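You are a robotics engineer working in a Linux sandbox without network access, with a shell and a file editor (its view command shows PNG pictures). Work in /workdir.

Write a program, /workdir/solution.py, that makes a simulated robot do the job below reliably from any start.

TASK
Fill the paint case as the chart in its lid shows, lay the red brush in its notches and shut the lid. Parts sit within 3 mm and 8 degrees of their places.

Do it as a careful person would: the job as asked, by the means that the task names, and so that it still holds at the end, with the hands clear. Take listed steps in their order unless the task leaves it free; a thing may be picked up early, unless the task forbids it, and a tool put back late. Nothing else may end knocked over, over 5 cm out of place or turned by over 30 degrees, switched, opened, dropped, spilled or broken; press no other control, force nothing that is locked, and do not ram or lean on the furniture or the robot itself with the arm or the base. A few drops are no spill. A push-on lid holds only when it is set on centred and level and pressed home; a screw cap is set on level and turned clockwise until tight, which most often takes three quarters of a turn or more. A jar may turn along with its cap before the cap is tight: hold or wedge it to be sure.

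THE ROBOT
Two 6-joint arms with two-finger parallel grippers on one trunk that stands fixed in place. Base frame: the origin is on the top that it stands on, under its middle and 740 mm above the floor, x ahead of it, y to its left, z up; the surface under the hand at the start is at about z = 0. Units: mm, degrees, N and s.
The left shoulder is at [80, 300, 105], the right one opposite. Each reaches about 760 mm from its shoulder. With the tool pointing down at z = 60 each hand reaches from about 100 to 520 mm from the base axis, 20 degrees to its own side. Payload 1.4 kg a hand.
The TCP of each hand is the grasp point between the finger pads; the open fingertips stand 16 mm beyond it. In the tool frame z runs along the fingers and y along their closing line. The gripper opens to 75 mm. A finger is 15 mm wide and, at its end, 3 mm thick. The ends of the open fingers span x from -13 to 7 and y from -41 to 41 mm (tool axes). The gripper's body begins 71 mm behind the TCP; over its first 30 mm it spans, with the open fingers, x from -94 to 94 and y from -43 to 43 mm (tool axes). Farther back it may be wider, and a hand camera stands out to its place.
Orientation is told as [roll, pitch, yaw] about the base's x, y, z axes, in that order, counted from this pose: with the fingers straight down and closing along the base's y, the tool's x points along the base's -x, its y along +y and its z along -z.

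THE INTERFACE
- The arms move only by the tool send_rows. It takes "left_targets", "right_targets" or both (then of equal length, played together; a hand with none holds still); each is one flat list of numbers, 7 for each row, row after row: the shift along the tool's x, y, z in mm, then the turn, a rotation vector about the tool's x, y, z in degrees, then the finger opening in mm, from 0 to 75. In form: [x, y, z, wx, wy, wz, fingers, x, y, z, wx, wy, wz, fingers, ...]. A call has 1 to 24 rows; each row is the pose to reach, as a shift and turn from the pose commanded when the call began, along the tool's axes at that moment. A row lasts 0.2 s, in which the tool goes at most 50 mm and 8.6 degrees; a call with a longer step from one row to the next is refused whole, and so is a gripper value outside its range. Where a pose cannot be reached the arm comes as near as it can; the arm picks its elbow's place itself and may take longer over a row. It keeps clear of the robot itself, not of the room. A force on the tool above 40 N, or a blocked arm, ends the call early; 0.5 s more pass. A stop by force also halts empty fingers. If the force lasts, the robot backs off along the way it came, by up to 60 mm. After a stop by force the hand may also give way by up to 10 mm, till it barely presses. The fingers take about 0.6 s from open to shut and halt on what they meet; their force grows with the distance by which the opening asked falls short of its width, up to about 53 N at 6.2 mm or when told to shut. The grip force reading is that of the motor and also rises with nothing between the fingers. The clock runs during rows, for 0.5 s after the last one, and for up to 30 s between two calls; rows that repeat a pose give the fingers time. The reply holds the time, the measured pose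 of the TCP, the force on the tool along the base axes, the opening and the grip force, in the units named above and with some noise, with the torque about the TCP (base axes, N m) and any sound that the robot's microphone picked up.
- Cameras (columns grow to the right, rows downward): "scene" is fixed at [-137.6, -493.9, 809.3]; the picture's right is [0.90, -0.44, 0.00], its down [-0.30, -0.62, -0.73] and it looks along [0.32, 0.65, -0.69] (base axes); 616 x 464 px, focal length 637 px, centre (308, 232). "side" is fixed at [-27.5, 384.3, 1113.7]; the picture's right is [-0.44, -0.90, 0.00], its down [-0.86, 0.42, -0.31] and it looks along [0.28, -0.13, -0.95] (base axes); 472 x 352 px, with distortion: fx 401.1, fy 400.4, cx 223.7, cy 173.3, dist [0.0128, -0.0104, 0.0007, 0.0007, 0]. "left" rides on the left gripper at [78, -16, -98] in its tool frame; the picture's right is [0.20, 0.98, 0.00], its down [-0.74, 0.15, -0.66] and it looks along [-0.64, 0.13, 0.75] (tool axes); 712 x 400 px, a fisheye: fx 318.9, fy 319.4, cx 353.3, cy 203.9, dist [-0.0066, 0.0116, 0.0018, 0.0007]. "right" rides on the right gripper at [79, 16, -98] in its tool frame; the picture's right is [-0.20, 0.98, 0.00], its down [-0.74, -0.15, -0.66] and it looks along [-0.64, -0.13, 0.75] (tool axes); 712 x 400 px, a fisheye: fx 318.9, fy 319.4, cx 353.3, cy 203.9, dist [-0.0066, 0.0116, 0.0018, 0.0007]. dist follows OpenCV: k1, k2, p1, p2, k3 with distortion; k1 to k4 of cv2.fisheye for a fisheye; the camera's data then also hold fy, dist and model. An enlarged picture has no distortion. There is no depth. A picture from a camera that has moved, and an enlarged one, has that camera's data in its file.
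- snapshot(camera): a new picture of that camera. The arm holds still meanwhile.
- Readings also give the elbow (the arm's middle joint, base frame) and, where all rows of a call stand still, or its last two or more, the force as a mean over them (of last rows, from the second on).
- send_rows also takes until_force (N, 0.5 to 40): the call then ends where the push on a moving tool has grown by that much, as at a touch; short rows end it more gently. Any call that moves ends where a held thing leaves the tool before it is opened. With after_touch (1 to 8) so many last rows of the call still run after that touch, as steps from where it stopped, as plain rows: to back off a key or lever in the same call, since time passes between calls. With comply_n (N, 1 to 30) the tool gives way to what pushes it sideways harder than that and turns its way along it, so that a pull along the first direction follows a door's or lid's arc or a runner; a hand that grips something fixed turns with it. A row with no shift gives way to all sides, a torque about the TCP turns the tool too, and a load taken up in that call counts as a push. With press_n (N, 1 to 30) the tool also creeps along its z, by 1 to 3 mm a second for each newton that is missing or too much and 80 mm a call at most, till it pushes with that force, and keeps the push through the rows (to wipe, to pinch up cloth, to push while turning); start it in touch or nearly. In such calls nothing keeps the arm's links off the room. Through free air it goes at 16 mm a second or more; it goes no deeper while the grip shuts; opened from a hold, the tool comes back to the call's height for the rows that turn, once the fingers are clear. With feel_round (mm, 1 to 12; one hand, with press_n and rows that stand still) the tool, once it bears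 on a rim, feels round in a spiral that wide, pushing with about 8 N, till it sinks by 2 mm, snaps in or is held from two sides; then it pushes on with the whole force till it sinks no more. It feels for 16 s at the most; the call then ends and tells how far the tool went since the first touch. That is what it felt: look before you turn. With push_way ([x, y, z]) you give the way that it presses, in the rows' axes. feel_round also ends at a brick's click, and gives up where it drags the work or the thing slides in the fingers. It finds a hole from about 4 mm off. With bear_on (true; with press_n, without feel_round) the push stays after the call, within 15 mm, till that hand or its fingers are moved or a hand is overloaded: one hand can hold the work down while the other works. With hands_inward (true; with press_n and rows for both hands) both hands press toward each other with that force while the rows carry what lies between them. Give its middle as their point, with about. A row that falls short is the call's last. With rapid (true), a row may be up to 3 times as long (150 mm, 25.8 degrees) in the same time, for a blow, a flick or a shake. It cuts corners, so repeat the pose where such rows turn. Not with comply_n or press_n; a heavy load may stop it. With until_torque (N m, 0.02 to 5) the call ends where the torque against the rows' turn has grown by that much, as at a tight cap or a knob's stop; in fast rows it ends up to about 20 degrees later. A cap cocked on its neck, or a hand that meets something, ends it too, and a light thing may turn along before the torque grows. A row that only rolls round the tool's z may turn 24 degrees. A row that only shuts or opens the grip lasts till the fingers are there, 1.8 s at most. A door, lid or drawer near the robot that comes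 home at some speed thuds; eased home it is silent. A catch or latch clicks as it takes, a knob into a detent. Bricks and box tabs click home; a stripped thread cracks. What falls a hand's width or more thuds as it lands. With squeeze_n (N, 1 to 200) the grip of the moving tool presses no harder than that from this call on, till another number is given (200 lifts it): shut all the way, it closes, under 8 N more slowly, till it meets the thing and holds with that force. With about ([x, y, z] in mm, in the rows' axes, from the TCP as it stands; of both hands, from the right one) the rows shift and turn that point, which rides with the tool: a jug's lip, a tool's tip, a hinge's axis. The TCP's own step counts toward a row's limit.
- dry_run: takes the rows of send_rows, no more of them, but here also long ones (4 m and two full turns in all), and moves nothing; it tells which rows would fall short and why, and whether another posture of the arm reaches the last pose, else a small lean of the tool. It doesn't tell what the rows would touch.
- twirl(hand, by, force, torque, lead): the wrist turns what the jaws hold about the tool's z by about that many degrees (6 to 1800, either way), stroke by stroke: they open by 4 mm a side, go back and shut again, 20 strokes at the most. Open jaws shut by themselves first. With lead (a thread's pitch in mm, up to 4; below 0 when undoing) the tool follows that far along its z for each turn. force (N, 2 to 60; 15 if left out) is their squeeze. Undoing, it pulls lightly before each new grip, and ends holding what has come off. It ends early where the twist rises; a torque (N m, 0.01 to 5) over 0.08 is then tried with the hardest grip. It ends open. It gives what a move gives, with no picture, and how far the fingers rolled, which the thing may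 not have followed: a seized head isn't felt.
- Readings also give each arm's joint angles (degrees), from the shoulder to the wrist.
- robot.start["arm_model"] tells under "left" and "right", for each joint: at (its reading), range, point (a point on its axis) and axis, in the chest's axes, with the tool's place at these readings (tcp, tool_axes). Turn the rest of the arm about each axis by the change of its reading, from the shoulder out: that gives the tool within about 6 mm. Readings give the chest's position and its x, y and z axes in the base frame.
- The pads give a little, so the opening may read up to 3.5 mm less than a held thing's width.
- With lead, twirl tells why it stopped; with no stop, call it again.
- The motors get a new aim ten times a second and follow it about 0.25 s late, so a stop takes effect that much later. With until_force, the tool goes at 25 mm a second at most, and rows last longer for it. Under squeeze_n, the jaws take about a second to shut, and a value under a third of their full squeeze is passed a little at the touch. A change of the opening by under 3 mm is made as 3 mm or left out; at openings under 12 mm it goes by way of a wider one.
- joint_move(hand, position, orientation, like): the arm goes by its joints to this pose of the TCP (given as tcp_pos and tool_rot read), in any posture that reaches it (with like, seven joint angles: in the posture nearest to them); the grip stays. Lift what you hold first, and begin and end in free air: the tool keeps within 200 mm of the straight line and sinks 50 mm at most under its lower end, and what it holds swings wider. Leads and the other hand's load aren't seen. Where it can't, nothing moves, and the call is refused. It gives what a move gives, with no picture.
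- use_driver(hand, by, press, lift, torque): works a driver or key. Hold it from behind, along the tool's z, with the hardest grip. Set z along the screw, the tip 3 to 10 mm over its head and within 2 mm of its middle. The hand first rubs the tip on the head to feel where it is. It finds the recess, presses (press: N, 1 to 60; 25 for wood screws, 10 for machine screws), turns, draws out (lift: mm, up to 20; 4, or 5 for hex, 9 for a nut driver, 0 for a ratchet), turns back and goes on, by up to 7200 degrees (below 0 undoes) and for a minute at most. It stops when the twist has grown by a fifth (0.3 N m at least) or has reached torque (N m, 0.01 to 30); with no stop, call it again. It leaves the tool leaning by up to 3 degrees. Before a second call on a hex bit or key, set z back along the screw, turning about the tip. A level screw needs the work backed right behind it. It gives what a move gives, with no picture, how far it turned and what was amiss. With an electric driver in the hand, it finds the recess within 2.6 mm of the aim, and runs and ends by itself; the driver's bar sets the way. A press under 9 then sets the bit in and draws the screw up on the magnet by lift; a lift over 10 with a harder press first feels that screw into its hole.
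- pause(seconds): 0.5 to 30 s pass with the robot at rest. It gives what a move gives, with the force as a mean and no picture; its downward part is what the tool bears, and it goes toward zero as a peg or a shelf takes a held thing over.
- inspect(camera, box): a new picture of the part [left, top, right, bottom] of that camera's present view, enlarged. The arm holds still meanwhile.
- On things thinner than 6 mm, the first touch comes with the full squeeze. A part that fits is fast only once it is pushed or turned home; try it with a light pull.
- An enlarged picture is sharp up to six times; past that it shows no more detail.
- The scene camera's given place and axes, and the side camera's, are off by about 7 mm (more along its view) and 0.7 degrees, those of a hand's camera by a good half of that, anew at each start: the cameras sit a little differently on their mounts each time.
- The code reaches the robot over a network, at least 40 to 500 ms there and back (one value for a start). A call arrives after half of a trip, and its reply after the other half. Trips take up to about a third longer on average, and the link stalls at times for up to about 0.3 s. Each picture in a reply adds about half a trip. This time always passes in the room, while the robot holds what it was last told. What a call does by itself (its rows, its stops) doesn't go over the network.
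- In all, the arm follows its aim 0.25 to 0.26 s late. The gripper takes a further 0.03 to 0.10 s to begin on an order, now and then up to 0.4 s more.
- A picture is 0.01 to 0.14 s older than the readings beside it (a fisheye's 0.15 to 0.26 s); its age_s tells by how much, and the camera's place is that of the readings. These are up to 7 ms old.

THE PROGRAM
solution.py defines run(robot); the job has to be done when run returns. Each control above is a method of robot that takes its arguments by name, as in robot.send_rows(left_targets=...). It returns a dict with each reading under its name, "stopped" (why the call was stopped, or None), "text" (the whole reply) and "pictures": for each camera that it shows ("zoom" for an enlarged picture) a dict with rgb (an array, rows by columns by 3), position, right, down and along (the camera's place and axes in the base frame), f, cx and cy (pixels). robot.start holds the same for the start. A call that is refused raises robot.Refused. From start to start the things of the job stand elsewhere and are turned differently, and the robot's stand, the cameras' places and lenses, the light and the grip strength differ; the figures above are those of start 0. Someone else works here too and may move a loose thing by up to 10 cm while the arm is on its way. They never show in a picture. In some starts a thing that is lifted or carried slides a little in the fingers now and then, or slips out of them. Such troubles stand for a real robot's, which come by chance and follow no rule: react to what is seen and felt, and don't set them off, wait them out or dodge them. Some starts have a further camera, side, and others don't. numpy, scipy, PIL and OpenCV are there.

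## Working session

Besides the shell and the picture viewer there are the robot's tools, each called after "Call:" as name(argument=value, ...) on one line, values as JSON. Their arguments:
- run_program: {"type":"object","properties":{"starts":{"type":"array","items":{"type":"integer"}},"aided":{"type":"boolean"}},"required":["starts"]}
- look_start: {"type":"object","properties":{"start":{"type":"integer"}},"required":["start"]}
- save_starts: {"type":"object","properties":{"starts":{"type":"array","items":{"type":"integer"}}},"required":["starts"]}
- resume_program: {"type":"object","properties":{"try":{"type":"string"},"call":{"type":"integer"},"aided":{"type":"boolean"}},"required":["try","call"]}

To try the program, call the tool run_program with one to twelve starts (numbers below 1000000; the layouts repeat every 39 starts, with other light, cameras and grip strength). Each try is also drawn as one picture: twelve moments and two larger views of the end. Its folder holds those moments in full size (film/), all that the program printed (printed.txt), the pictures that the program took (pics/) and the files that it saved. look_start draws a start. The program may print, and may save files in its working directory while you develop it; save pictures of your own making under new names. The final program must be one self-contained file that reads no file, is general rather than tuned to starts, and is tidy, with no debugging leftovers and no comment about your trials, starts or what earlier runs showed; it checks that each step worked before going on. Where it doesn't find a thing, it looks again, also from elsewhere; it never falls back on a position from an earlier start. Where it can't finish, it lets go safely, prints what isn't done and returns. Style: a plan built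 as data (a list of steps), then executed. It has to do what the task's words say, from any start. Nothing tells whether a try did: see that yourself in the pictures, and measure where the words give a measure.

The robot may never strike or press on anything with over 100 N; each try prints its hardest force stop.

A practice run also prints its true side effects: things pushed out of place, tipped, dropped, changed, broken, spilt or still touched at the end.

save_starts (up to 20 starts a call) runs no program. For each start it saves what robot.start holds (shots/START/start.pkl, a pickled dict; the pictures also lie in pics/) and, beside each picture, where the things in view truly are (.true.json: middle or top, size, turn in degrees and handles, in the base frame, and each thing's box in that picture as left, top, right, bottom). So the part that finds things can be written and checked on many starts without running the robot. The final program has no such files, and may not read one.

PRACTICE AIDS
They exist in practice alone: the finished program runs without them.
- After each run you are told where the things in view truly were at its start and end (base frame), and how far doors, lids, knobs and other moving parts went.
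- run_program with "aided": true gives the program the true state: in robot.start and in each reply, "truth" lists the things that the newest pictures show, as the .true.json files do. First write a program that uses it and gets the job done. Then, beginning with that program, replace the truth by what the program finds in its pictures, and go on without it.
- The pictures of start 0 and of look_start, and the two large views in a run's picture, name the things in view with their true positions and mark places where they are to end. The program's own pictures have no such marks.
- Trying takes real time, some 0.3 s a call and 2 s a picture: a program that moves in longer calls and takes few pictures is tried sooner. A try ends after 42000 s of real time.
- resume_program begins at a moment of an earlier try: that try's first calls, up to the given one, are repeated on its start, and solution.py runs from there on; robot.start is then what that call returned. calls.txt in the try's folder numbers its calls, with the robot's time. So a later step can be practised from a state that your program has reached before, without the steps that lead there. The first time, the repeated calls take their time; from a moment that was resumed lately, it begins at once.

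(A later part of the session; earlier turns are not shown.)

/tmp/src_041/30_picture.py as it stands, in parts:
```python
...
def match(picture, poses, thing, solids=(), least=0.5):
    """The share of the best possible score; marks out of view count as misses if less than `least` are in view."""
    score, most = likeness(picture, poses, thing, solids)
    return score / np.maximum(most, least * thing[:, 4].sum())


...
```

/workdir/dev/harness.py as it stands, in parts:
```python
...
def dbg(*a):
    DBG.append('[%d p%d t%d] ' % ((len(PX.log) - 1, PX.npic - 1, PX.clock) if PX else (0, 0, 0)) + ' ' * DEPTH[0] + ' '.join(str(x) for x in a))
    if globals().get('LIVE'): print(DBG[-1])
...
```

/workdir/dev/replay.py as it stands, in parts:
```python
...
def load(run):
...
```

View /workdir/runs/041_start202/film.png

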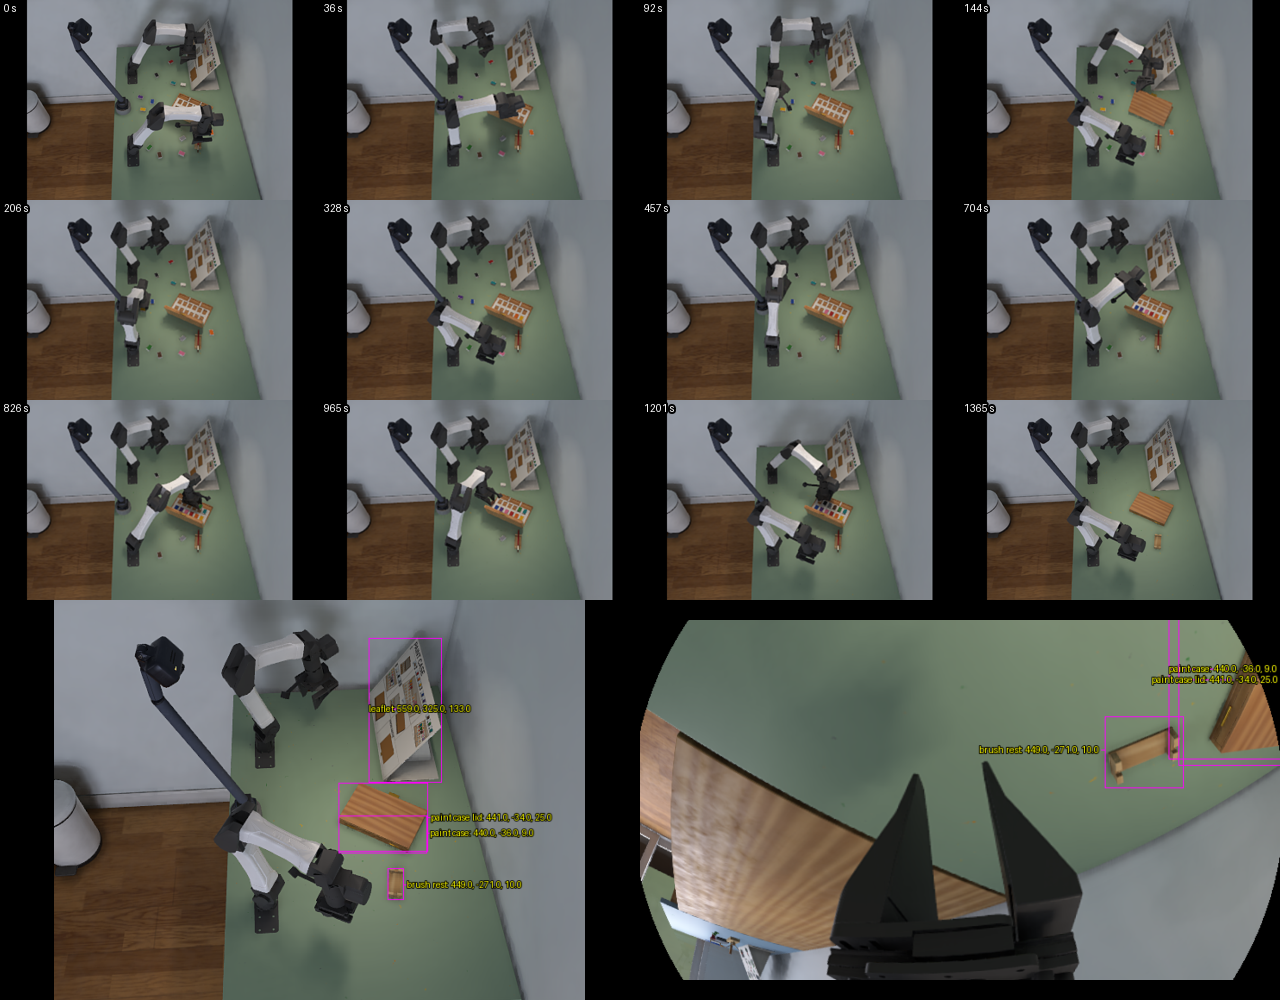

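```bash
cd /workdir; cat > /tmp/q.py <<'E'
import pickle,sys
L=pickle.load(open('runs/041_start202/log.pkl','rb'))
L=L if isinstance(L,list) else L['log']
for k in range(len(L)-1,0,-1):
    T=L[k][2].get('truth')
    if T and L[k][2].get('pictures'):
        P=[t for t in T if t['name']=='paint pan']
        print(k,len(P),[ [round(x) for x in t['centre']] for t in P[-2:]])
        if k<690: break
L=pickle.load(open('runs/041_start212/log.pkl','rb'))
L=L if isinstance(L,list) else L['log']
import numpy as np
for k in range(590,len(L)):
    T=L[k][2].get('truth')
    if T and L[k][2].get('pictures'):
        b=[t for t in T if t['name']=='watercolour brush']; c=[t for t in T if t['name']=='paint case']
        if b and c:
            b=b[0];c=c[0];a=np.radians(c['yaw']);d=np.array(b['centre'])-c['centre']
            x=d[0]*np.cos(a)+d[1]*np.sin(a);y=-d[0]*np.sin(a)+d[1]*np.cos(a)
            if abs(y+59)<15 and b['centre'][2]<22: print(k,round(x,1),round(y,1),b['centre'][2],round(b['yaw']-c['yaw'],1))
E
python /tmp/q.py; sed -n 505,524p runs/041_start212/dbg.txt | cut -c1-200; sed -n 552,566p runs/041_start212/dbg.txt | cut -c1-200; sed -n 598,613p runs/041_start212/dbg.txt | cut -c1-200;  sed -n 643,652p runs/041_start212/dbg.txt | cut -c1-200; grep -n "def confirm_brush" -B3 -A75 src/62_carry.py
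```

```text
735 12 [[404, 5, 14], [374, 24, 14]]
733 12 [[404, 5, 14], [374, 24, 14]]
718 12 [[404, 5, 14], [374, 24, 14]]
716 12 [[404, 5, 14], [374, 24, 14]]
712 12 [[404, 5, 14], [374, 24, 14]]
708 12 [[404, 5, 14], [374, 24, 14]]
706 12 [[404, 5, 14], [374, 24, 14]]
704 12 [[404, 5, 14], [374, 24, 14]]
703 12 [[404, 5, 14], [374, 24, 14]]
701 12 [[404, 5, 14], [374, 24, 14]]
693 12 [[404, 5, 14], [374, 24, 14]]
691 12 [[404, 5, 14], [374, 24, 14]]
690 12 [[404, 5, 14], [374, 24, 14]]
688 12 [[404, 5, 14], [374, 24, 14]]
603 4.0 -59.1 15.0 0.0
605 4.0 -59.1 15.0 0.0
607 4.0 -59.1 15.0 0.0
608 4.0 -59.1 15.0 0.0
610 4.0 -59.1 15.0 0.0
611 4.0 -59.1 15.0 0.0
613 4.0 -59.1 15.0 0.0
650 2.0 -58.0 15.0 0.0
652 2.0 -58.0 15.0 0.0
653 2.0 -58.0 15.0 0.0
656 2.0 -58.0 15.0 0.0
658 2.0 -58.0 15.0 0.0
659 2.0 -58.0 15.0 0.0
661 2.0 -58.0 15.0 0.0
695 5.0 -59.1 15.0 359.0
697 5.0 -59.1 15.0 359.0
698 5.0 -59.1 15.0 359.0
701 5.0 -59.1 15.0 359.0
703 5.0 -59.1 15.0 359.0
704 5.0 -59.1 15.0 359.0
706 5.0 -59.1 15.0 359.0
741 1.0 -60.0 15.0 1.0
743 1.0 -60.0 15.0 1.0
745 1.0 -60.0 15.0 1.0
760 1.0 -60.0 15.0 1.0
[594 p222 t1094]   brush off [-1.3 -4.6  9.3 -0.8 -0.3  0.4] held [-6.8  0.1 15.8]
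[596 p223 t1097]     load 0.77/44 slipped 0.77/44 [ 0.1 -0.   0.2  0.   0.4 -0.1]
[596 p223 t1097]   brush off [ 0.7  0.3  8.  -0.6 -0.2  0.1] held [-6.7  0.1 15.8]
[599 p223 t1101]   let_go left 16.0 
[602 p223 t1106]   confirm_brush left
[603 p224 t1106]    laid [  5.7 -55.9  16.1   0.1   0.2   0.1] [  5.1 -56.2  15.1  -0.    0.1   0.3]
[603 p224 t1106]    !! Setback the brush does not lie right in its notches
[603 p224 t1106]  steady left
[605 p225 t1109]   pic left case ('0.92', (22, 2)) pans 0 as 0 chart 12 brush (17, 3) [ 2.9  0.7 -0.2  2.  -1.9 -0.7]
[605 p225 t1109]  steady right 
[605 p225 t1109]  look_where_it_fell 
[605 p225 t1109] attempt lay the brush in its notches
[605 p225 t1109]  view 165 0.9 1.0
[607 p226 t1113]   pic left case ('0.92', (21, 2)) pans 0 as 0 chart 12 brush (17, 3) [ 3.   0.7 -0.2  1.9 -1.9 -0.7]
[607 p226 t1113]   = left
[607 p226 t1113]  confirm_brush left
[608 p227 t1113]   laid [  4.9 -56.3  15.8   0.5  -0.1   0.8] [  4.8 -56.5  15.1   0.   -0.    0.6]
[608 p227 t1113]   !! Setback the brush does not lie right in its notches
[608 p227 t1113]  look_where_it_fell 
[608 p227 t1113]  look_round [] 2 
[644 p240 t1184]   brush off [-0.2  0.4 10.3 -0.7  0.3 -0. ] held [ 0.3  0.1 16.3]
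[646 p240 t1188]   let_go left 16.0 
[649 p240 t1192]   confirm_brush left
[650 p241 t1192]    laid [  4.1 -55.7  16.3   0.1   0.2   0.4] [  3.4 -56.   15.2  -0.    0.1   0.5]
[650 p241 t1192]    !! Setback the brush does not lie right in its notches
[650 p241 t1192]  steady left 
[650 p241 t1192]  steady right 
[650 p241 t1192]  look_where_it_fell 
[650 p241 t1192] attempt lay the brush in its notches
[650 p241 t1192]  view 165 0.9 1.0
[652 p242 t1197]   pic left case ('0.88', (22, 2)) pans 0 as 0 chart 12 brush (19, 3) [ 2.9  0.6 -0.1  2.  -1.8 -0.8]
[652 p242 t1197]   = left
[652 p242 t1197]  confirm_brush left
[653 p243 t1197]   laid [  3.1 -57.5  15.8  -0.5   0.4   1.1] [  3.  -56.9  15.1  -0.    0.    0.8]
[653 p243 t1197]   !! Setback the brush does not lie right in its notches
[690 p256 t1280]   brush off [ 0.4 -0.6  6.7  0.2  0.8  0.3] held [-16.1   0.1  24.3]
[691 p256 t1283]   let_go right 16.0 
[694 p256 t1287]   confirm_brush right
[695 p257 t1287]    laid [  7.2 -57.9  15.8   0.3   0.4  -0.1] [  7.2 -57.9  15.8   0.3   0.4  -0.1]
[695 p257 t1287]    !! Setback the brush does not lie right in its notches
[695 p257 t1287]  steady left 
[695 p257 t1287]  steady right 
[695 p257 t1287]  look_where_it_fell 
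[695 p257 t1287] attempt lay the brush in its notches
[695 p257 t1287]  view 165 0.9 1.0
[697 p258 t1290]   pic right case ('0.83', (23, 3)) pans 0 as 0 chart 12 brush (20, 3) [ 1.9  0.7 -1.2 -3.2 -0.3  1.4]
[697 p258 t1290]   = right
[697 p258 t1290]  confirm_brush right
[698 p259 t1290]   laid [  6.9 -55.8  16.3   0.3   0.4  -1.3] [  6.4 -56.4  15.1   0.    0.   -1.1]
[698 p259 t1290]   !! Setback the brush does not lie right in its notches
[698 p259 t1290]  look_where_it_fell 
[736 p273 t1366]   brush off [-0.6 -0.2  7.1 -0.8  0.2  0.5] held [ 1.6 -0.1 14.8]
[737 p273 t1368]   let_go left 16.0 
[740 p273 t1373]   confirm_brush left
[741 p274 t1373]    laid [  3.1 -56.6  16.5   0.2   0.    0.2] [  2.  -56.9  15.2  -0.    0.1   0.4]
[741 p274 t1373] attempt shut the lid
[741 p274 t1373]  ease_lid_down
[741 p274 t1373]   take_lid Fork(left 104,-163 f-1 [-47.  45.]>[45.  0.] end -4 r41)
[741 p274 t1373]    travel left (424 -178 172 y-153 t50) 75.0 True
[743 p275 t1377]     pic left case ('0.84', (23, 3)) pans 0 as 0 chart 12 brush (18, 2) [ 3.1  0.6 -0.   2.  -1.8 -0.9]
[745 p276 t1380]    pic left case ('0.83', (22, 3)) pans 0 as 0 chart 12 brush (18, 2) [ 3.   0.7  0.   2.1 -1.9 -1. ]
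459-    confirm_brush(rig, arm)
460-
461-
462:def confirm_brush(rig, arm):
463-    scene, brush = rig.scene, rig.scene.brush
464-    picture = arm.look(brush.pose[:3, 3], 260)
465-    fit = brush.locate(picture)
466-    if fit is None:
467-        scene.lose(brush, brush.pose)
468-        raise Setback("the brush is not seen in its notches")
469-    seen, hidden = inv(picture.pose) @ fit.pose, picture.hidden.copy()
470-    picture.hide(apply(seen, brush_block(HERE, 1.0).corners()))
471-    case, picture.hidden = measure_case(rig, arm, picture), hidden
472-    free = inv(case) @ picture.pose @ seen
473-    lowered = inv(case) @ picture.at_height(case @ free, (case @ BRUSH_GOALS[0])[2, 3])
474-    fit = fit_brush(picture, case @ level(lowered, LAID_Z), 3.0, 0.3)
475-    laid = free if fit is None else inv(case) @ fit.pose
476-    brush.pose = scene.case @ level(laid, LAID_Z)
477-    dbg('laid', to_vector(free), to_vector(laid))  #D
478-    scene.brush_laid = (norm(laid[:2, 3] - (0, NOTCH_Y)) < 2.2 and abs(yaw_of(laid)) < 3
479-                        and abs(laid[2, 3] - LAID_Z) < 4 and tilt_of(laid) < 3.5)
480-    if not scene.brush_laid:
481-        raise Setback("the brush does not lie right in its notches")
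```

```bash
cd /workdir; sed -n 400,460p src/62_carry.py; cat > dev/brush_stats.py <<'E'
import pickle,sys,glob,re
import numpy as np
for d in sorted(sum([glob.glob('runs/%s_*'%r) for r in sys.argv[1:]],[])):
    L=pickle.load(open(d+'/log.pkl','rb')); L=L if isinstance(L,list) else L['log']
    lines=open(d+'/dbg.txt').read().split('\n'); last=None
    for l in lines:
        if 'brush off' in l: last=l
        m=re.match(r'\[(\d+) .*laid \[(.*?)\] \[(.*?)\]',l)
        if m:
            k=int(m[1]); T=L[k][2].get('truth') or []
            b=[t for t in T if t['name']=='watercolour brush']; c=[t for t in T if t['name']=='paint case']
            s='?'
            if b and c:
                b=b[0];c=c[0];a=np.radians(c['yaw']);e=np.array(b['centre'])-c['centre']
                x=e[0]*np.cos(a)+e[1]*np.sin(a);y=-e[0]*np.sin(a)+e[1]*np.cos(a); s='%4.1f %5.1f %2.0f'%(x,y+59,b['centre'][2])
            print(d[5:8],d[14:],k,'true',s,'| seen',m[3].split()[0],m[3].split()[1],'| before',last.split('brush off')[1][:60] if last else '')
            last=None
E
python dev/brush_stats.py 039 040 041
```

```text
    for wiggle in (0.0, 2.0, -2.0, 3.0):
        seating.hover()
        if seating.slide() and seating.sink(wiggle):
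            break
        arm.move(shift(z=14) @ arm.tool, pace=0.5)
    else:
        raise Awkward("the pan did not go into its well")
    part = arm.load.part
    let_go(rig, arm, release_opening(PAN[np.abs(arm.load.held[1, :2]).argmax()]))
    confirm_seat(rig, arm, part, well)


def lodged_in_view(picture, case, filled, but):
    """For each filled well that a picture shows sharp, whole and aslant, the frame of its pan or None."""
    tops = {k: apply(case @ SEATS[k], loop(*PAN[:2] / 2, PAN[2], 4)) for k in filled if k not in but}
    return {k: find_lodged_pan(picture, case, SEATS[k], filled[k].colour) for k, top in tops.items()
            if picture.shows(picture.pixels(top)).mean() > 0.9 and picture.sharpness(top).mean() > 2.1
            and 0.55 < unit(picture.eye(case @ SEATS[k]))[2] < ASLANT + 0.1}


def confirm_seat(rig, arm, pan, well):
    """See that the pan sits in its well, and that those beside it still do."""
    scene = rig.scene
    scene.seat(pan, well)
    picture = arm.look(apply(scene.case, SEATS[well, :3, 3]), 190)
    try:
        case = measure_case(rig, arm, picture)
    except Moved:
        scene.unseat(well, SEATS[well])
        raise
    poses = lodged_in_view(picture, case, scene.filled, but=[well])
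    poses[well] = find_lodged_pan(picture, case, SEATS[well], pan.colour)
    if poses[well] is None:
        scene.lose(scene.filled.pop(well), scene.case @ SEATS[well])
    for k, pose in poses.items():
        dbg('lodged', k, None if pose is None else to_vector(inv(SEATS[k]) @ pose))  #D
        if pose is not None and not sits(pose, SEATS[k]):
            scene.unseat(k, pose)
    if well not in scene.filled:
        raise Setback("the pan does not sit in its well")


def lay_in_notches(rig, arm):
    scene, brush = rig.scene, arm.load.part
    goal = approach(rig, arm, BRUSH_GOALS)
    height = 14.0
    for _ in range(8):
        place = measure_case(rig, arm, look_at_load(arm)) @ goal
        off = inv(place) @ arm.tool @ arm.load.held
        ends = apply(off, [(-NOTCH_X, 0, 0), (NOTCH_X, 0, 0)])
        dbg('brush off', to_vector(off), 'held', to_vector(arm.load.held)[:3])  #D
        if abs(off[0, 3]) < 1.2 and np.abs(ends[:, 1]).max() < 1.5 and np.ptp(ends[:, 2]) < 2.5 and off[2, 3] < 11:
            break
        upright = frame(rot(0, np.degrees(np.arctan2(off[2, 1], off[2, 2]))), (0, 0, height))
        settle_load(rig, arm, place @ upright @ inv(place @ off) @ arm.aim)
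        height = 8.5
    arm.lower(arm.load.held[:3, 3], (place[:3, 3] + 0.5 * place[:3, 2]) @ place[:3, 2], place[:3, 2])
    let_go(rig, arm, release_opening(2 * BRUSH_RADIUS))
    brush.pose = scene.case @ goal
    confirm_brush(rig, arm)

039 128 473 true  0.0   1.0 15 | seen 0.2 -56.6 | before  [0.4 1.  9.3 0.3 0.1 0. ] held [-1.9  0.2 12. ]
039 129 457 true -0.0   1.0 15 | seen -0. -57.5 | before  [ 0.1 -0.2  7.3 -0.   0.1  0.1] held [-1.3  0.1 13.1]
039 130 536 true  0.2   0.1 15 | seen 0.9 -55.6 | before  [ 0.8  1.2  8.6 -0.  -0.1 -0.2] held [-2.3 -0.3 11.7]
039 132 483 true  0.9   0.5 15 | seen 0.1 -57.3 | before  [-0.4 -1.2  8.6 -0.6  0.   0.2] held [-2.8  0.1 10.2]
039 133 479 true  1.1  -0.1 15 | seen 1.5 -57. | before  [ 0.  -0.2 10.6 -0.2  0.5  0.2] held [-2.4  0.6 13. ]
039 135 487 true  0.9  -0.1 15 | seen 1.6 -56.7 | before  [-0.1 -1.4  8.2  0.1  0.1  0.1] held [-4.2  0.6 11.8]
039 136 692 true -2.2  -0.1 15 | seen -1.4 -56.2 | before  [-0.2 -0.6  8.8 -0.3  0.1 -0.1] held [-15.   -0.1  18.8]
039 137 586 true  1.0   1.0 15 | seen 0.4 -57.2 | before  [-0.4  0.2  8.4 -0.4  0.  -0.3] held [-2.3  0.6  6.7]
039 142 523 true -2.0   0.9 15 | seen -1.1 -56. | before  [ 0.5  0.1  8.7 -0.7 -0.1  0.2] held [-2.3 -0.3 12.9]
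039 158 456 true  0.7   0.2 15 | seen -0.3 -56.6 | before  [-0.8  0.1  9.4  0.2  0.2 -0.4] held [ 1.8  0.3 11.8]
039 160 569 true -1.0   0.9 15 | seen -0.9 -56.6 | before  [ 0.   0.2 10.3  0.   0.  -0.3] held [-2.9  0.2 10.5]
039 162 441 true -1.9  -0.2 15 | seen -0.6 -57.4 | before  [ 0.3 -0.7  9.  -0.3  0.   0. ] held [-1.3  0.2 10.5]
040 179 521 true -1.0   0.0 15 | seen -2.1 -56.1 | before  [-0.2 -0.6  8.4 -0.2 -0.3 -0. ] held [ 1.2 -0.1 12.6]
040 179 527 true -1.0   0.0 15 | seen -1.7 -56.2 | before 
040 180 539 true -1.3   1.4 15 | seen -1. -55.5 | before  [-0.6  0.1  9.2  0.1 -0.1 -0. ] held [-3.  -0.1 12.3]
040 183 499 true  1.9  -0.1 15 | seen 0.8 -56.8 | before  [ 0.5 -0.6  8.3  0.5  0.1  0.1] held [-2.6  0.4  9.9]
040 184 471 true -0.8   0.3 15 | seen -0.3 -57.2 | before  [-0.   0.6  7.1  0.4 -0.1 -0.1] held [-2.6 -0.  11.3]
040 185 517 true -0.0   0.9 15 | seen 0.2 -55.9 | before  [ 0.3  0.1  7.9 -0.1  0.3  0. ] held [-2.3  0.2 10.5]
040 186 407 true -0.0  -0.0 15 | seen -0.8 -57. | before  [-0.6  0.5  8.9  0.4 -0.1  0.2] held [-0.3  0.4 10.8]
040 187 491 true -1.0   0.9 15 | seen -0.1 -56.4 | before  [ 0.2  1.3  7.9 -0.2 -0.  -0. ] held [-2.7  0.2  8.1]
040 188 637 true -2.1   0.0 15 | seen -1.5 -57.7 | before  [-0.9 -0.3  8.8  0.1  0.1  0.1] held [-0.2 -0.3 12.3]
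040 189 539 true -1.3  -0.6 15 | seen -1.1 -56.8 | before  [-0.3 -0.3  8.2 -0.3 -0.2  0.1] held [-1.6 -0.3 12.3]
040 190 403 true -1.0   0.9 15 | seen -0.3 -57.3 | before  [ 0.  -0.1  7.6  0.1  0.  -0.3] held [-1.8  0.  10.4]
040 192 538 true  0.3  -0.2 15 | seen -0.5 -57.2 | before  [ 0.6 -0.2  9.   0.4  0.2 -0.3] held [ 1.2 -0.1 12.4]
040 194 496 true -1.1  -0.0 15 | seen -0.7 -57.5 | before  [ 0.2  0.2  8.  -0.1 -0.3 -0.2] held [-1.5  0.1 12.1]
041 195 520 true -0.2  -1.1 16 | seen -0.3 -57.4 | before  [-0.3 -0.5  6.8 -0.6  0.   0.1] held [-1.1 -0.2 12. ]
041 196 585 true -1.1   0.0 15 | seen 1. -57.9 | before  [-0.8 -0.4  9.1 -0.5 -0.1 -0.1] held [-15.5   0.1  19.3]
041 198 571 true -1.0   1.0 15 | seen -0.3 -57.4 | before  [ 1.1 -0.1  8.6  0.4 -0.4 -0.3] held [-1.4  0.1 11.7]
041 200 562 true -2.2  -0.1 15 | seen -4.2 -57.4 | before  [ 0.1  0.3  8.1  0.7 -0.6  0.1] held [-13.3   0.6  18.3]
041 200 567 true -2.2  -0.1 15 | seen -3.6 -57.4 | before 
041 200 592 true -1.2  -0.2 15 | seen -2.1 -57.2 | before  [-0.4 -1.1  6.2 -0.1  0.  -0.2] held [-2.2 -0.4 19.9]
041 202 712 true  0.6  -0.2 15 | seen 0.2 -57.1 | before  [-0.5  1.1  6.5 -0.6  0.   0.1] held [-1.5 -0.8 11. ]
041 203 485 true  0.4  -1.5 15 | seen 0.8 -58. | before  [-0.  -1.   9.4  0.1 -0.1  0. ] held [-2.1  0.2 10.9]
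041 204 660 true -1.0  -0.0 15 | seen -0.4 -56.8 | before  [ 0.6  0.1  8.9 -0.2 -0.1 -0. ] held [-2.9  0.  12.2]
041 205 503 true -0.0   1.0 15 | seen -1.9 -57.2 | before  [ 0.1 -0.1  9.3  0.5 -0.9  0.4] held [-15.1   0.4  17.2]
041 209 539 true -0.0   0.0 15 | seen -0.2 -57. | before  [ 0.1  0.1  7.3  0.2 -0.  -0.1] held [-16.9   0.1   7.2]
041 212 574 true  4.0  -0.1 15 | seen 6. -57.8 | before  [ 1.  -0.2  9.6  0.2 -0.2  0.5] held [-14.3   0.2  24.2]
041 212 577 true  4.0  -0.1 15 | seen 4.2 -58.3 | before 
041 212 603 true  4.0  -0.1 15 | seen 5.1 -56.2 | before  [ 0.7  0.3  8.  -0.6 -0.2  0.1] held [-6.7  0.1 15.8]
041 212 608 true  4.0  -0.1 15 | seen 4.8 -56.5 | before 
041 212 650 true  2.0   1.0 15 | seen 3.4 -56. | before  [-0.2  0.4 10.3 -0.7  0.3 -0. ] held [ 0.3  0.1 16.3]
041 212 653 true  2.0   1.0 15 | seen 3. -56.9 | before 
041 212 695 true  5.0  -0.1 15 | seen 7.2 -57.9 | before  [ 0.4 -0.6  6.7  0.2  0.8  0.3] held [-16.1   0.1  24.3]
041 212 698 true  5.0  -0.1 15 | seen 6.4 -56.4 | before 
041 212 741 true  1.0  -1.0 15 | seen 2. -56.9 | before  [-0.6 -0.2  7.1 -0.8  0.2  0.5] held [ 1.6 -0.1 14.8]
041 216 580 true  0.8  -0.4 15 | seen 1.1 -57.5 | before  [ 0.8  0.1  7.2 -0.  -0.2  0.2] held [-4.3 -0.1 15.1]
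041 217 661 true -0.8   0.3 15 | seen 1.3 -56.6 | before  [ 0.   0.6  7.7 -0.1 -0.1  0.1] held [-15.   -0.4  19.5]
```

```bash
cd /workdir; grep -n "def lower" -A32 src/50_arm.py; grep -n "def settle_load" -A22 src/*.py; grep -n "def look_at_load" -A28 src/*.py; grep -n "def let_go" -A28 src/*.py; cat > /tmp/q.py <<'E'
import pickle,sys
import numpy as np
L=pickle.load(open('runs/041_start212/log.pkl','rb'))
L=L if isinstance(L,list) else L['log']
for side,a,b in (('left',566,574),('left',595,603),('right',689,695)):
  for k in range(a,b+1):
    r=L[k][2]; T=r.get('truth') or []
    br=[t['centre'] for t in T if t['name']=='watercolour brush']
    print(k,L[k][0],len(L[k][1].get(side+'_targets',[]))//7,np.round(r[side+'_tcp_pos'],1),np.round(r[side+'_ft_force']),r[side+'_width'],br if r.get('pictures') else br)
  print()
E
python /tmp/q.py
```

```text
182:    def lower(self, point, height, up):
183-        """Sink, by the readings, till a point in the tool's frame is down at a height along up, or is held up."""
184-        left, sag = np.inf, (self.aim - self.tool)[:3, 3] @ up
185-        for _ in range(3):
186-            before, left = left, apply(self.tool, point) @ up - height
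187-            if left < 0.7 or before > 5 and before - left < 0.4 * min(before, 8.0):
188-                break
189-            self.move(shift(*-min(left, 8.0) * up) @ self.aim, pace=0.3)
190-        pressed = sag - (self.aim - self.tool)[:3, 3] @ up
191-        if pressed > 7:
192-            self.move(shift(*(pressed - 4) * up) @ self.aim, pace=0.3)
193-
194-    def look(self, at, half_width):
195-        """An enlarged picture round a point. Near the rim of the hand's fisheye only a small one is sharp."""
196-        self.lens.pose = self.tool @ self.mount
197-        middle = self.lens.pixels(np.array([at]))[0]
198-        half = np.minimum(np.clip(0.8 * (345 - abs(middle - self.lens.centre)[0]), 90, half_width), self.lens.size / 2)
199-        middle = np.clip(middle, half, self.lens.size - half)
200-        box = np.round(np.r_[middle - half, middle + half]).astype(int).tolist()
201-        return self.adopt(self.robot.inspect(camera=self.side, box=box)["pictures"]["zoom"])
202-
203-    def glance(self):
204-        return self.adopt(self.robot.snapshot(camera=self.side)["pictures"][self.side])
205-
206-    def adopt(self, data):
207-        picture = Picture(data, self.gain)
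208-        self.gain = picture.gain
209-        if not self.mount_known:
210-            self.find_mount(picture)
211-        self.place(picture)
212-        for hull in finger_hulls(self.width):
213-            picture.hide(apply(inv(self.mount), hull), picture.focal[0] * (0.002 if self.mount_known else 0.04))
214-        return picture
src/62_carry.py:304:def settle_load(rig, arm, aim, *way):
src/62_carry.py-305-    """A part that has slid in the fingers may call for a pose that the hand cannot take."""
src/62_carry.py-306-    if rig.space(arm, arm.width, loaded=False).gaps(aim)[0] < -6 or (aim @ arm.mount)[2, 3] < GRAZING - 5:
src/62_carry.py-307-        raise Awkward(f"the {arm.load.part.NAME} cannot be put in as it is held")
src/62_carry.py-308-    arm.settle(aim, *way)
src/62_carry.py-309-
src/62_carry.py-310-
src/62_carry.py-311-class Seating:
src/62_carry.py-312-    """A held pan on its way into a well, which leaves it only half a millimetre a side.
src/62_carry.py-313-
src/62_carry.py-314-    The pan is tilted, its low corner dipped into the well and slid into the well's corner; then it can go down.
src/62_carry.py-315-    gaps are from the low corner to the well's two walls, height is that corner's over the tray;
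src/62_carry.py-316-    drift is how much the gaps grow, through the arm's play, while the pan is levelled.
src/62_carry.py-317-    """
src/62_carry.py-318-
src/62_carry.py-319-    TILT, HOVER_GAP, DIP = (4.5, 6.0), 3.0, -1.6
src/62_carry.py-320-
src/62_carry.py-321-    def __init__(self, rig, arm, well):
src/62_carry.py-322-        self.rig, self.arm, self.mouth = rig, arm, shift(*WELLS[well], TRAY_Z)
src/62_carry.py-323-        self.place = rig.scene.case @ self.mouth
src/62_carry.py-324-        self.signs, self.drift = max(grid((1, -1), (1, -1)), key=self.rate_corner), np.zeros(2)
src/62_carry.py-325-
src/62_carry.py-326-    @property
src/62_carry.py:212:def look_at_load(arm, measure=True):
src/62_carry.py-213-    """A close picture with the held part marked as hidden in it, after finding anew how that sits in the fingers."""
src/62_carry.py-214-    load = arm.load
src/62_carry.py-215-    picture = arm.look(arm.tool[:3, 3], 190 if isinstance(load.part, Pan) else 260)
src/62_carry.py-216-    if measure:
src/62_carry.py-217-        load.find(picture, arm.tool)
src/62_carry.py-218-    arm.hide_load(picture, 0.7)
src/62_carry.py-219-    return picture
src/62_carry.py-220-
src/62_carry.py-221-
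src/62_carry.py-222-def let_go(rig, arm, opening):
src/62_carry.py-223-    """Stop pushing sideways, since the freed hand would swing that way; open the fingers and lift them clear."""
src/62_carry.py-224-    push = (arm.aim - arm.tool)[:3, 3] * (1, 1, 0)
src/62_carry.py-225-    if norm(push) > 1.2:
src/62_carry.py-226-        arm.move(shift(*-push) @ arm.aim, pace=0.3)
src/62_carry.py-227-    load, arm.load = arm.load, None
src/62_carry.py-228-    load.part.pose, load.part.doubt = arm.tool @ load.held, 12.0
src/62_carry.py-229-    arm.move(opening=opening)
src/62_carry.py-230-    clear, wide = raised(rig, arm, arm.aim, opening, (32.0, 24.0)), opening + 16
src/62_carry.py-231-    wide = wide if rig.space(arm, wide).gaps(clear)[0] > 4 else opening
src/62_carry.py-232-    arm.move([shift(z=14) @ arm.aim, clear], [opening, wide], pace=0.8)
src/62_carry.py-233-
src/62_carry.py-234-
src/62_carry.py-235-def places_to_set_down(rig, arm):
src/62_carry.py-236-    """Frames on free spots for the held part; tipped about the fingers' closing line, if it cannot be held level."""
src/62_carry.py-237-    load, space = arm.load, rig.space(arm, arm.width + GAPE, loaded=False)
src/62_carry.py-238-    level_spots, likings = free_spots(rig, load.part, arm.tool @ load.held, 200)
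src/62_carry.py-239-    for tilt in (0, 15, -15, 30, -30):
src/62_carry.py-240-        spots = level_spots @ frame(rot(load.closing.argmax(), tilt))
src/62_carry.py:222:def let_go(rig, arm, opening):
src/62_carry.py-223-    """Stop pushing sideways, since the freed hand would swing that way; open the fingers and lift them clear."""
src/62_carry.py-224-    push = (arm.aim - arm.tool)[:3, 3] * (1, 1, 0)
src/62_carry.py-225-    if norm(push) > 1.2:
src/62_carry.py-226-        arm.move(shift(*-push) @ arm.aim, pace=0.3)
src/62_carry.py-227-    load, arm.load = arm.load, None
src/62_carry.py-228-    load.part.pose, load.part.doubt = arm.tool @ load.held, 12.0
src/62_carry.py-229-    arm.move(opening=opening)
src/62_carry.py-230-    clear, wide = raised(rig, arm, arm.aim, opening, (32.0, 24.0)), opening + 16
src/62_carry.py-231-    wide = wide if rig.space(arm, wide).gaps(clear)[0] > 4 else opening
src/62_carry.py-232-    arm.move([shift(z=14) @ arm.aim, clear], [opening, wide], pace=0.8)
src/62_carry.py-233-
src/62_carry.py-234-
src/62_carry.py-235-def places_to_set_down(rig, arm):
src/62_carry.py-236-    """Frames on free spots for the held part; tipped about the fingers' closing line, if it cannot be held level."""
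src/62_carry.py-237-    load, space = arm.load, rig.space(arm, arm.width + GAPE, loaded=False)
src/62_carry.py-238-    level_spots, likings = free_spots(rig, load.part, arm.tool @ load.held, 200)
src/62_carry.py-239-    for tilt in (0, 15, -15, 30, -30):
src/62_carry.py-240-        spots = level_spots @ frame(rot(load.closing.argmax(), tilt))
src/62_carry.py-241-        before, after = (apply(poses, load.part.BALLS[:, :3])[..., 2].min(-1) for poses in (level_spots, spots))
src/62_carry.py-242-        spots[:, 2, 3] += before - after
src/62_carry.py-243-        tools = shift(z=1) @ spots @ inv(load.held)
src/62_carry.py-244-        ratings = scored(partial(rate_stops, space), tools) + likings - 0.02 * norm(tools[:, :3, 3] - arm.tool[:3, 3])
src/62_carry.py-245-        yield from (spot for _, spot in best_first(ratings, spots)[:20:5])
src/62_carry.py-246-
src/62_carry.py-247-
src/62_carry.py-248-def set_down(rig, arm, *wanted):
src/62_carry.py-249-    """Stand the held part on the table: at a wanted frame if the way there is clear, else on any free spot."""
src/62_carry.py-250-    for goal in itertools.chain(wanted, places_to_set_down(rig, arm)):Traceback (most recent call last):
  File "/tmp/q.py", line 9, in <module>
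    print(k,L[k][0],len(L[k][1].get(side+'_targets',[]))//7,np.round(r[side+'_tcp_pos'],1),np.round(r[side+'_ft_force']),r[side+'_width'],br if r.get('pictures') else br)
                                                                     ~^^^^^^^^^^^^^^^^^
KeyError: 'left_tcp_pos'
```

```bash
cd /workdir; cat > /tmp/q.py <<'E'
import pickle,sys
import numpy as np
L=pickle.load(open('runs/041_start212/log.pkl','rb'))
L=L if isinstance(L,list) else L['log']
for side,a,b in (('left',566,574),('left',595,603),('right',689,695)):
  for k in range(a,b+1):
    r=L[k][2]; T=r.get('truth') or []
    br=[t['centre'] for t in T if t['name']=='watercolour brush']
    if side+'_tcp_pos' in r: print(k,L[k][0],len(L[k][1].get(side+'_targets',[]))//7,np.round(r[side+'_tcp_pos'],1),np.round(r[side+'_tool_rot'],1),np.round(r[side+'_ft_force']),r[side+'_width'],br)
    else: print(k,L[k][0],br)
  print()
E
python /tmp/q.py; sed -n 95,181p src/50_arm.py; grep -n "def approach" -A25 src/62_carry.py
```

```text
566 snapshot [[519.0, -7.0, 47.0]]
567 inspect [[519.0, -7.0, 47.0]]
568 send_rows 0 [233.3 395.8 130.9] [  1.6 -12.5  26.6] [ 0.  0. -0.] 75.0 [[516.0, -8.0, 26.0]]
569 inspect [[516.0, -8.0, 26.0]]
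570 send_rows 0 [233.3 395.8 130.9] [  1.6 -12.5  26.6] [-0. -0.  0.] 75.0 [[516.0, -8.0, 18.0]]
571 send_rows 0 [233.3 395.8 130.9] [  1.6 -12.5  26.6] [-1. -1.  0.] 75.0 [[516.0, -8.0, 17.0]]
572 send_rows 0 [233.3 395.8 130.9] [  1.6 -12.5  26.6] [0. 1. 1.] 75.0 [[516.0, -8.0, 15.0]]
573 send_rows 0 [233.2 395.9 130.9] [  1.6 -12.5  26.6] [0. 0. 0.] 75.0 [[516.0, -8.0, 15.0]]
574 inspect [[516.0, -8.0, 15.0]]

595 send_rows 6 [506.7 -16.2  42.1] [  0.8 -29.4   0.9] [ 1. -1. -2.] 7.9 [[516.0, -8.0, 24.0]]
596 inspect [[516.0, -8.0, 24.0]]
597 send_rows 4 [506.5 -16.6  36.2] [  0.7 -29.5   0.9] [ 8. -6.  3.] 7.9 [[516.0, -8.0, 18.0]]
598 send_rows 2 [506.4 -16.9  35.7] [  0.7 -29.5   0.9] [ 5. -5.  4.] 7.9 [[516.0, -8.0, 18.0]]
599 send_rows 2 [506.9 -16.5  34.4] [  0.7 -29.6   1. ] [ 7. -5.  4.] 7.9 [[516.0, -9.0, 17.0]]
600 send_rows 2 [507.3 -15.6  34.4] [  0.4 -29.9   1.1] [ 7. -6.  4.] 7.9 [[516.0, -8.0, 17.0]]
601 send_rows 2 [507.5 -15.4  34.3] [  0.5 -29.9   1.1] [0. 1. 0.] 15.8 [[516.0, -8.0, 15.0]]
602 send_rows 6 [507.2 -15.9  67.2] [  0.2 -29.9   1.1] [-9.  7. -2.] 31.7 [[516.0, -8.0, 15.0]]
603 inspect [[516.0, -8.0, 15.0]]

689 send_rows 6 [499.5 -16.7  35.1] [ -2.6 -23.8   3.1] [9. 7. 1.] 7.9 [[515.0, -8.0, 23.0]]
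690 inspect [[515.0, -8.0, 23.0]]
691 send_rows 4 [499.  -16.8  28.6] [ -2.7 -23.8   3.2] [7. 6. 2.] 7.9 [[515.0, -9.0, 17.0]]
692 send_rows 2 [498.5 -16.5  28.7] [ -2.7 -23.8   3.3] [7. 6. 1.] 7.9 [[515.0, -9.0, 17.0]]
693 send_rows 2 [498.3 -16.8  28.5] [ -2.9 -23.9   3.3] [6. 5. 1.] 15.8 [[515.0, -9.0, 15.0]]
694 send_rows 6 [500.4 -15.6  63.8] [ -2.7 -24.2   3.2] [-9. -8. -4.] 31.9 [[515.0, -9.0, 15.0]]
695 inspect [[515.0, -9.0, 15.0]]

    def __init__(self, robot, side, reckoning):
        self.robot, self.side, self.reckoning = robot, side, reckoning
        self.gain, self.mount, self.mount_known = np.ones(3, np.float32), MOUNT[side], False
        self.take_readings(robot.start)
        self.sent, self.opening = self.read, min(self.width, OPEN)
        self.load, self.at_lid, self.spoilt = None, None, []
        self.lens = self.adopt(robot.start["pictures"][side])

    def take_readings(self, reply):
        roll, pitch, yaw = reply[self.side + "_tool_rot"]
        self.read = frame(rot(2, yaw) @ rot(1, pitch) @ rot(0, roll) @ TOOL_DOWN, reply[self.side + "_tcp_pos"])
        self.width = reply[self.side + "_width"]

    @property
    def offsets(self):
        return self.reckoning.state[Reckoning.SLOTS[self.side]]

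    @property
    def tool(self):
        return offset_by(self.side, self.read, self.offsets)

    @property
    def aim(self):
        return offset_by(self.side, self.sent, self.offsets)

    def shadow(self):
        """The strip of table under the arm."""
        base = arm_base(self.side)
        x, y = self.tool[:2, 3] - base[:2]
        return block(flat(*base[:2], np.degrees(np.arctan2(y, x))), (-90, -70, 0), (np.hypot(x, y), 70, 1))

    def hide_load(self, picture, pad):
        picture.hide(apply(inv(self.mount), self.load.part.block(self.load.held, pad).corners()), 1)

    def load_balls(self):
        return None if self.load is None else self.load.balls()

    def balls(self, tool=None):
        return arm_balls(self.side, joints_of(self.side, self.tool if tool is None else tool), self.width,
                         self.load_balls())

    def move(self, tools=None, opening=None, pace=1.0, rest=1, **options):
        """Pass through the tool frames; pace 1 is 10 mm or 2 degrees a row. opening may be given for each frame."""
        opening = np.clip(self.opening if opening is None else opening, 0, OPEN)
        rows, openings = [self.sent], np.atleast_1d(opening)
        if tools is not None:
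            corners = np.concatenate([[self.sent], offset_by(self.side, np.reshape(tools, (-1, 4, 4)), -self.offsets)])
            legs = to_vector(inv(corners[:-1]) @ corners[1:])
            times = np.r_[0, np.cumsum(np.maximum(norm(legs[:, :3]) / 10, norm(legs[:, 3:]) / 2) / pace + 1e-6)]
            places = np.interp(np.linspace(0, times[-1], int(times[-1]) + 2)[1:], times, np.arange(len(times)))
            leg = np.minimum(places.astype(int), len(legs) - 1)
            rows = list(corners[leg] @ from_vector(legs[leg] * (places - leg)[:, None]))
            openings = np.interp(places, np.arange(1, len(times)), np.broadcast_to(opening, len(legs)))
        self.play(rows + rows[-1:] * rest, np.r_[openings, [openings[-1]] * rest], **options)

    def play(self, rows, openings, **options):
        """Send poses, in the arm's own reckoning, one to a row."""
        for first in range(0, len(rows), 24):
            part, self.opening = np.array(rows[first:first + 24]), openings[first:first + 24][-1]
            targets = np.column_stack([to_vector(inv(self.sent) @ part), openings[first:first + 24]])
            reply = self.robot.send_rows(**{self.side + "_targets": targets.ravel().tolist()}, **options)
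            self.take_readings(reply)
            lag = to_vector(inv(self.read) @ part[-1])
            astray = norm(lag[:3]) > 25 or norm(lag[3:]) > 8
            self.sent = self.read if reply["stopped"] or astray else part[-1]
            if reply["stopped"] or astray:
                raise Setback(reply["stopped"] or f"the {self.side} arm fell short of its aim")
            if self.load and self.width < self.load.width - 4:
                raise Setback(f"the {self.load.part.NAME} left the {self.side} hand")

    def settle(self, tool, way=(0, 0, -6.0)):
        """Arrive along the way with every joint turning, so that play and friction are taken up alike each time."""
        end = joints_of(self.side, tool)
        lead = joints_of(self.side, shift(*np.negative(way)) @ tool) - end
        lead = np.where(np.abs(lead) < 0.02, 1, np.sign(lead)) * np.maximum(np.abs(lead), JOINT_PLAY)
        start = links_of(self.side, end + lead)[3]
        count = int(max(norm(start[:3, 3] - self.aim[:3, 3]) / 15, norm(to_vector(inv(self.aim) @ start)[3:]) / 4)) + 1
        tools = [*between(self.aim, start, np.arange(1, count + 1) / count),
                 *links_of(self.side, end + np.outer((1, 0.65, 0.3, 0, 0), lead))[3]]
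        self.play(list(offset_by(self.side, np.array(tools), -self.offsets)), np.full(len(tools), self.opening))

    def follow(self, tools, openings, stride):
        """Go along tool frames, so many at a time, making up for how far the arm has sagged or trailed so far."""
        for first in range(0, len(tools), stride):
            lag = np.clip(self.aim[:3, 3] - self.tool[:3, 3], -12, 12)
            self.move(shift(*lag) @ np.array(tools[first:first + stride]), openings[first:first + stride], pace=0.7)

289:def approach(rig, arm, goals):
290-    """Bring the held part over the one of the goals (in the case's frame) that suits its grip, and give that goal."""
291-    scene, held = rig.scene, arm.load.held
292-    rig.park(rig.arms[other(arm.side)])
293-    ratings = rate_stops(rig.space(arm, arm.width + 3, loaded=False), shift(z=2) @ scene.case @ goals @ inv(held), 0)
294-    if ratings.max() == -np.inf:
295-        raise Awkward(f"the {arm.load.part.NAME} cannot be put in as it is held")
296-    goal, case = goals[ratings.argmax()], scene.case
297-    rig.travel(arm, raised(rig, arm, case @ goal @ inv(held), arm.width, (30.0, 24.0)), wary=True)
298-    rig.glance(arm)
299-    if shifted(case, scene.case):
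300-        raise Moved("the case")
301-    return goal
302-
303-
304-def settle_load(rig, arm, aim, *way):
305-    """A part that has slid in the fingers may call for a pose that the hand cannot take."""
306-    if rig.space(arm, arm.width, loaded=False).gaps(aim)[0] < -6 or (aim @ arm.mount)[2, 3] < GRAZING - 5:
307-        raise Awkward(f"the {arm.load.part.NAME} cannot be put in as it is held")
308-    arm.settle(aim, *way)
309-
310-
311-class Seating:
312-    """A held pan on its way into a well, which leaves it only half a millimetre a side.
313-
314-    The pan is tilted, its low corner dipped into the well and slid into the well's corner; then it can go down.
```

```bash
cd /workdir; cat dev/at.py; cat dev/pm.py; grep -n "^class Load" -A75 src/52_parts.py; grep -n "def fit_brush" -B45 -A25 src/4*.py | cut -d- -f3- | cut -c1-150 | head -130
```

```text
from lib import *
from replay import load, full
_L={}
def at(run,k,side,offsets=None):
    """(arm, picture) at call k, with the mount from the first pictures"""
    L=_L.setdefault(run,None) or load(run); _L[run]=L
    class R: start=full(L[0][2])
    arm=Arm(R,side,Reckoning())
    if offsets is not None: arm.reckoning.state[Reckoning.SLOTS[side]]=offsets
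    j=k
    while side+'_tcp_pos' not in L[j][2]: j-=1
    arm.take_readings(L[j][2]); arm.sent=arm.read
    data=list(full(L[k][2])['pictures'].values())[0]
    return arm,arm.adopt(data)
"""pm.py RUN cols width call... : montage of the pictures of these log calls"""
import sys; sys.path.insert(0,'/workdir/dev')
from replay import *
L=load(sys.argv[1]); cols,w=int(sys.argv[2]),int(sys.argv[3]); ims=[]
for a in sys.argv[4:]:
    ks=range(int(a.split('-')[0]),int(a.split('-')[1])+1) if '-' in a else [int(a)]
    for k in ks:
        for c,p in L[k][2].get('pictures',{}).items():
            i=cv2.imread(p['file']); i=cv2.resize(i,(w,int(i.shape[0]*w/i.shape[1])),interpolation=cv2.INTER_AREA); cv2.putText(i,str(k),(4,18),0,.6,(0,0,255),2); ims.append(i)
h=max(i.shape[0] for i in ims); M=np.zeros((h*-(-len(ims)//cols),w*cols,3),np.uint8)
for k,i in enumerate(ims): M[(k//cols)*h:(k//cols)*h+i.shape[0],(k%cols)*w:(k%cols+1)*w]=i
cv2.imwrite('/workdir/view/m.png',M)
190:class Load:
191-    """A part in a hand. gripped is its frame in the tool's as the pads squared it, held that as last seen."""
192-
193-    SLIPS = shift(z=12) @ from_vector(grid((0, -4, 4), (0,), (0, 4, 8), (0,), (0, -12, 12), (0,))) @ shift(z=-12)
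194-
195-    def __init__(self, part, seen, width):
196-        self.part, self.width, self.setbacks = part, width, 0
197-        self.closing = np.abs(seen[1, :3]) == np.abs(seen[1, :3]).max()
198-        axis = seen[:3, :3] @ self.closing
199-        square = Rotation.from_rotvec(np.cross(axis * np.sign(axis[1]), (0, 1, 0))).as_matrix()
200-        self.gripped = self.held = frame(square @ seen[:3, :3], seen[:3, 3])
201-        self.held[1, 3] -= apply(self.held, part.MIDDLE)[1]
202-
203-    def balls(self):
204-        return np.column_stack([apply(self.held, self.part.BALLS[:, :3]), self.part.BALLS[:, 3]])
205-
206-    def find(self, picture, tool):
207-        """See how the part sits now. Between the pads it can only slide along them and turn about the closing line."""
208-        def fit(guess, slide, turn):
209-            spread = np.r_[np.where(self.closing, 0.4, slide), np.where(self.closing, turn, 0.7)]
210-            return fit_edges(picture, tool @ guess, self.part.edges, reaches(picture, tool, 2.0), spread)
211-
212-        def rating(slid):
213-            change = to_vector(inv(tool @ self.gripped) @ slid.pose)
214-            return slid.share - 0.01 * norm(change[:3]) - 0.005 * norm(change[3:])
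215-
216-        best = fit(self.gripped, 0.7, 1.0)
217-        if best.share < 0.8:
218-            slipped = max((fit(slip @ self.gripped, 3.0, 6.0) for slip in self.SLIPS), key=rating)
219-            dbg('  load %.2f/%d slipped %.2f/%d' % (best.share, best.shown, slipped.share, slipped.shown), to_vector(inv(tool @ self.gripped) @ slipped.pose))  #D
220-            if rating(slipped) > best.share + 0.06 and slipped.found > best.found and slipped.share > 0.5:
221-                best, self.gripped = slipped, inv(tool) @ slipped.pose
222-        if best.share < 0.42:
223-            raise Awkward(f"the {self.part.NAME} is not seen in the hand")
224-        self.held = inv(tool) @ best.pose
    like = paint is None or colour_gap(paint, colour) < 4.5
    return like * fit.share * faces_match(picture, fit.pose, colour) ** 2, fit


def find_fallen_pans(picture, support, colour):
    """Rated fits of the pans that lie or lean any way up and may be of this colour, best first.

    Which way up a pan is shows only if its paint faces clearly toward the camera, which is surest, or away from it.
    """
    found = []
    for guess in fallen_guesses(picture, support):
        middle = shift(*apply(guess, PAN_MIDDLE))
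        for lean in middle @ LEANS @ inv(middle) @ guess:
            rating, fit = rate_fallen_pan(picture, lean, colour)
            facing = unit(picture.eye(fit.pose) - PAN_MIDDLE)[2]
            found += [(rating + 0.15 * (facing > 0), fit)] if rating and abs(facing) > 0.2 else []
    return sorted(found, key=lambda rated: -rated[0])


def find_lodged_pan(picture, case, seat, colour):
    """The frame, in the case's, of a pan of this colour in or on the rim of a well; or None."""
    def edges(guess, painted):
        def above_tray(eye):
            rows = pan_edges(eye, painted)
            return rows[apply(guess, rows[:, :3])[:, 2] > TRAY_Z + 3]
        return above_tray

    leans = [(0, 0, 0, 0, 0, 0), (0, 0, 5, 0, 0, 0)] + [v for s in (1, -1) for v in (
        (0, 0, 2.5, 8 * s, 0, 0), (0, 0, 2.5, 0, 12 * s, 0), (-2 * s, 0, 3.3, 0, 16 * s, 0))]
    for painted in (True, False):
        fits = [fit_edges(picture, case @ guess, edges(guess, painted), reaches(picture, case @ guess, 1.5),
                          (2, 2, 2, 3, 3, 3)) for guess in seat @ from_vector(leans)]
        best = max(fits, key=lambda fit: fit.share + 0.08 * (fit is fits[0]))
        if best.share > 0.6 and best.found > 15:
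            paint = pan_colour(picture, best.pose, in_case=True)
            dbg('  paint gap %.1f' % colour_gap(paint, colour)) if paint is not None and colour_gap(paint, colour) > 3 else None  #D
            return inv(case) @ best.pose if paint is None or colour_gap(paint, colour) < 7 else None
    return None


def sits(pan, seat):
    off = inv(seat) @ pan
    return norm(off[:2, 3]) < 2.6 and off[2, 3] < 1.8 and tilt_of(off) < 5


src/47_find.py:209:def fit_brush(picture, guess, slack=4.0, height_spread=2.0):
    spread = (9, 9, height_spread, 0.1, height_spread / 2, 6)
    fit = fit_edges(picture, guess, brush_edges, np.repeat(reaches(picture, guess, slack), 2), spread)
    return fit if fit.share > 0.58 and fit.found > 20 else None


def find_brush(picture, height):
    """The fit of a brush that lies level at about this height, or None."""
    def score(poses):
        return match(picture, poses, BRUSH_MARKS, least=0.8)

    places = picture.on_plane(np.argwhere((picture.kinds[RED] > 0.7) & (picture.hidden == 0))[:, ::-1], height)
    places = np.unique(np.round(places[picture.sharpness(places) > 0.42] / (5, 5, 0.5)) * (5, 5, 0.5), axis=0)
    poses, fits = level_frames(places, range(0, 360, 6)) @ shift((BRUSH_HALF - FERRULE[0]) / 2), []
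    for pose in peaks(poses, scored(score, poses), 0.45, 60, 2):
        for guess in (pose, pose @ flat(FERRULE[0] - BRUSH_HALF, 0, 180)):
            fit = fit_brush(picture, seek(score, guess, [moves(5, 1, 4, 1)])[0])
            fits += [(score(fit.pose[None])[0] + fit.share, fit)] if fit else []
    rating, fit = max(fits, key=lambda rated: rated[0], default=(0, None))
    return fit if rating > 1.35 else None


def green_beside(picture, brush):
    """The share of bare table on both sides of a brush."""
    pixels = picture.pixels(apply(level(brush), grid(np.linspace(-70, 70, 8), (-35, 35), (0,))))
    return picture.sample(pixels, picture.kinds[GREEN]).mean()
```

```bash
cd /workdir; python dev/pm.py 041_start212 2 620 596 603 690 736 2>&1 | tail -3
```

```text
    r,_,s=str(run).partition("_"); return sorted(glob.glob("/workdir/runs/%03d_%s"%(int(r),"start"+s if s else "*")))[0]
                                          ~~~~~~~~~~~~~~~~~~~~~~~~~~~~~~~~~~~~~~~~~~~~~~~~~~~~~~~~~~~~~~~~~~~~~~~~~~~^^^
IndexError: list index out of range
```

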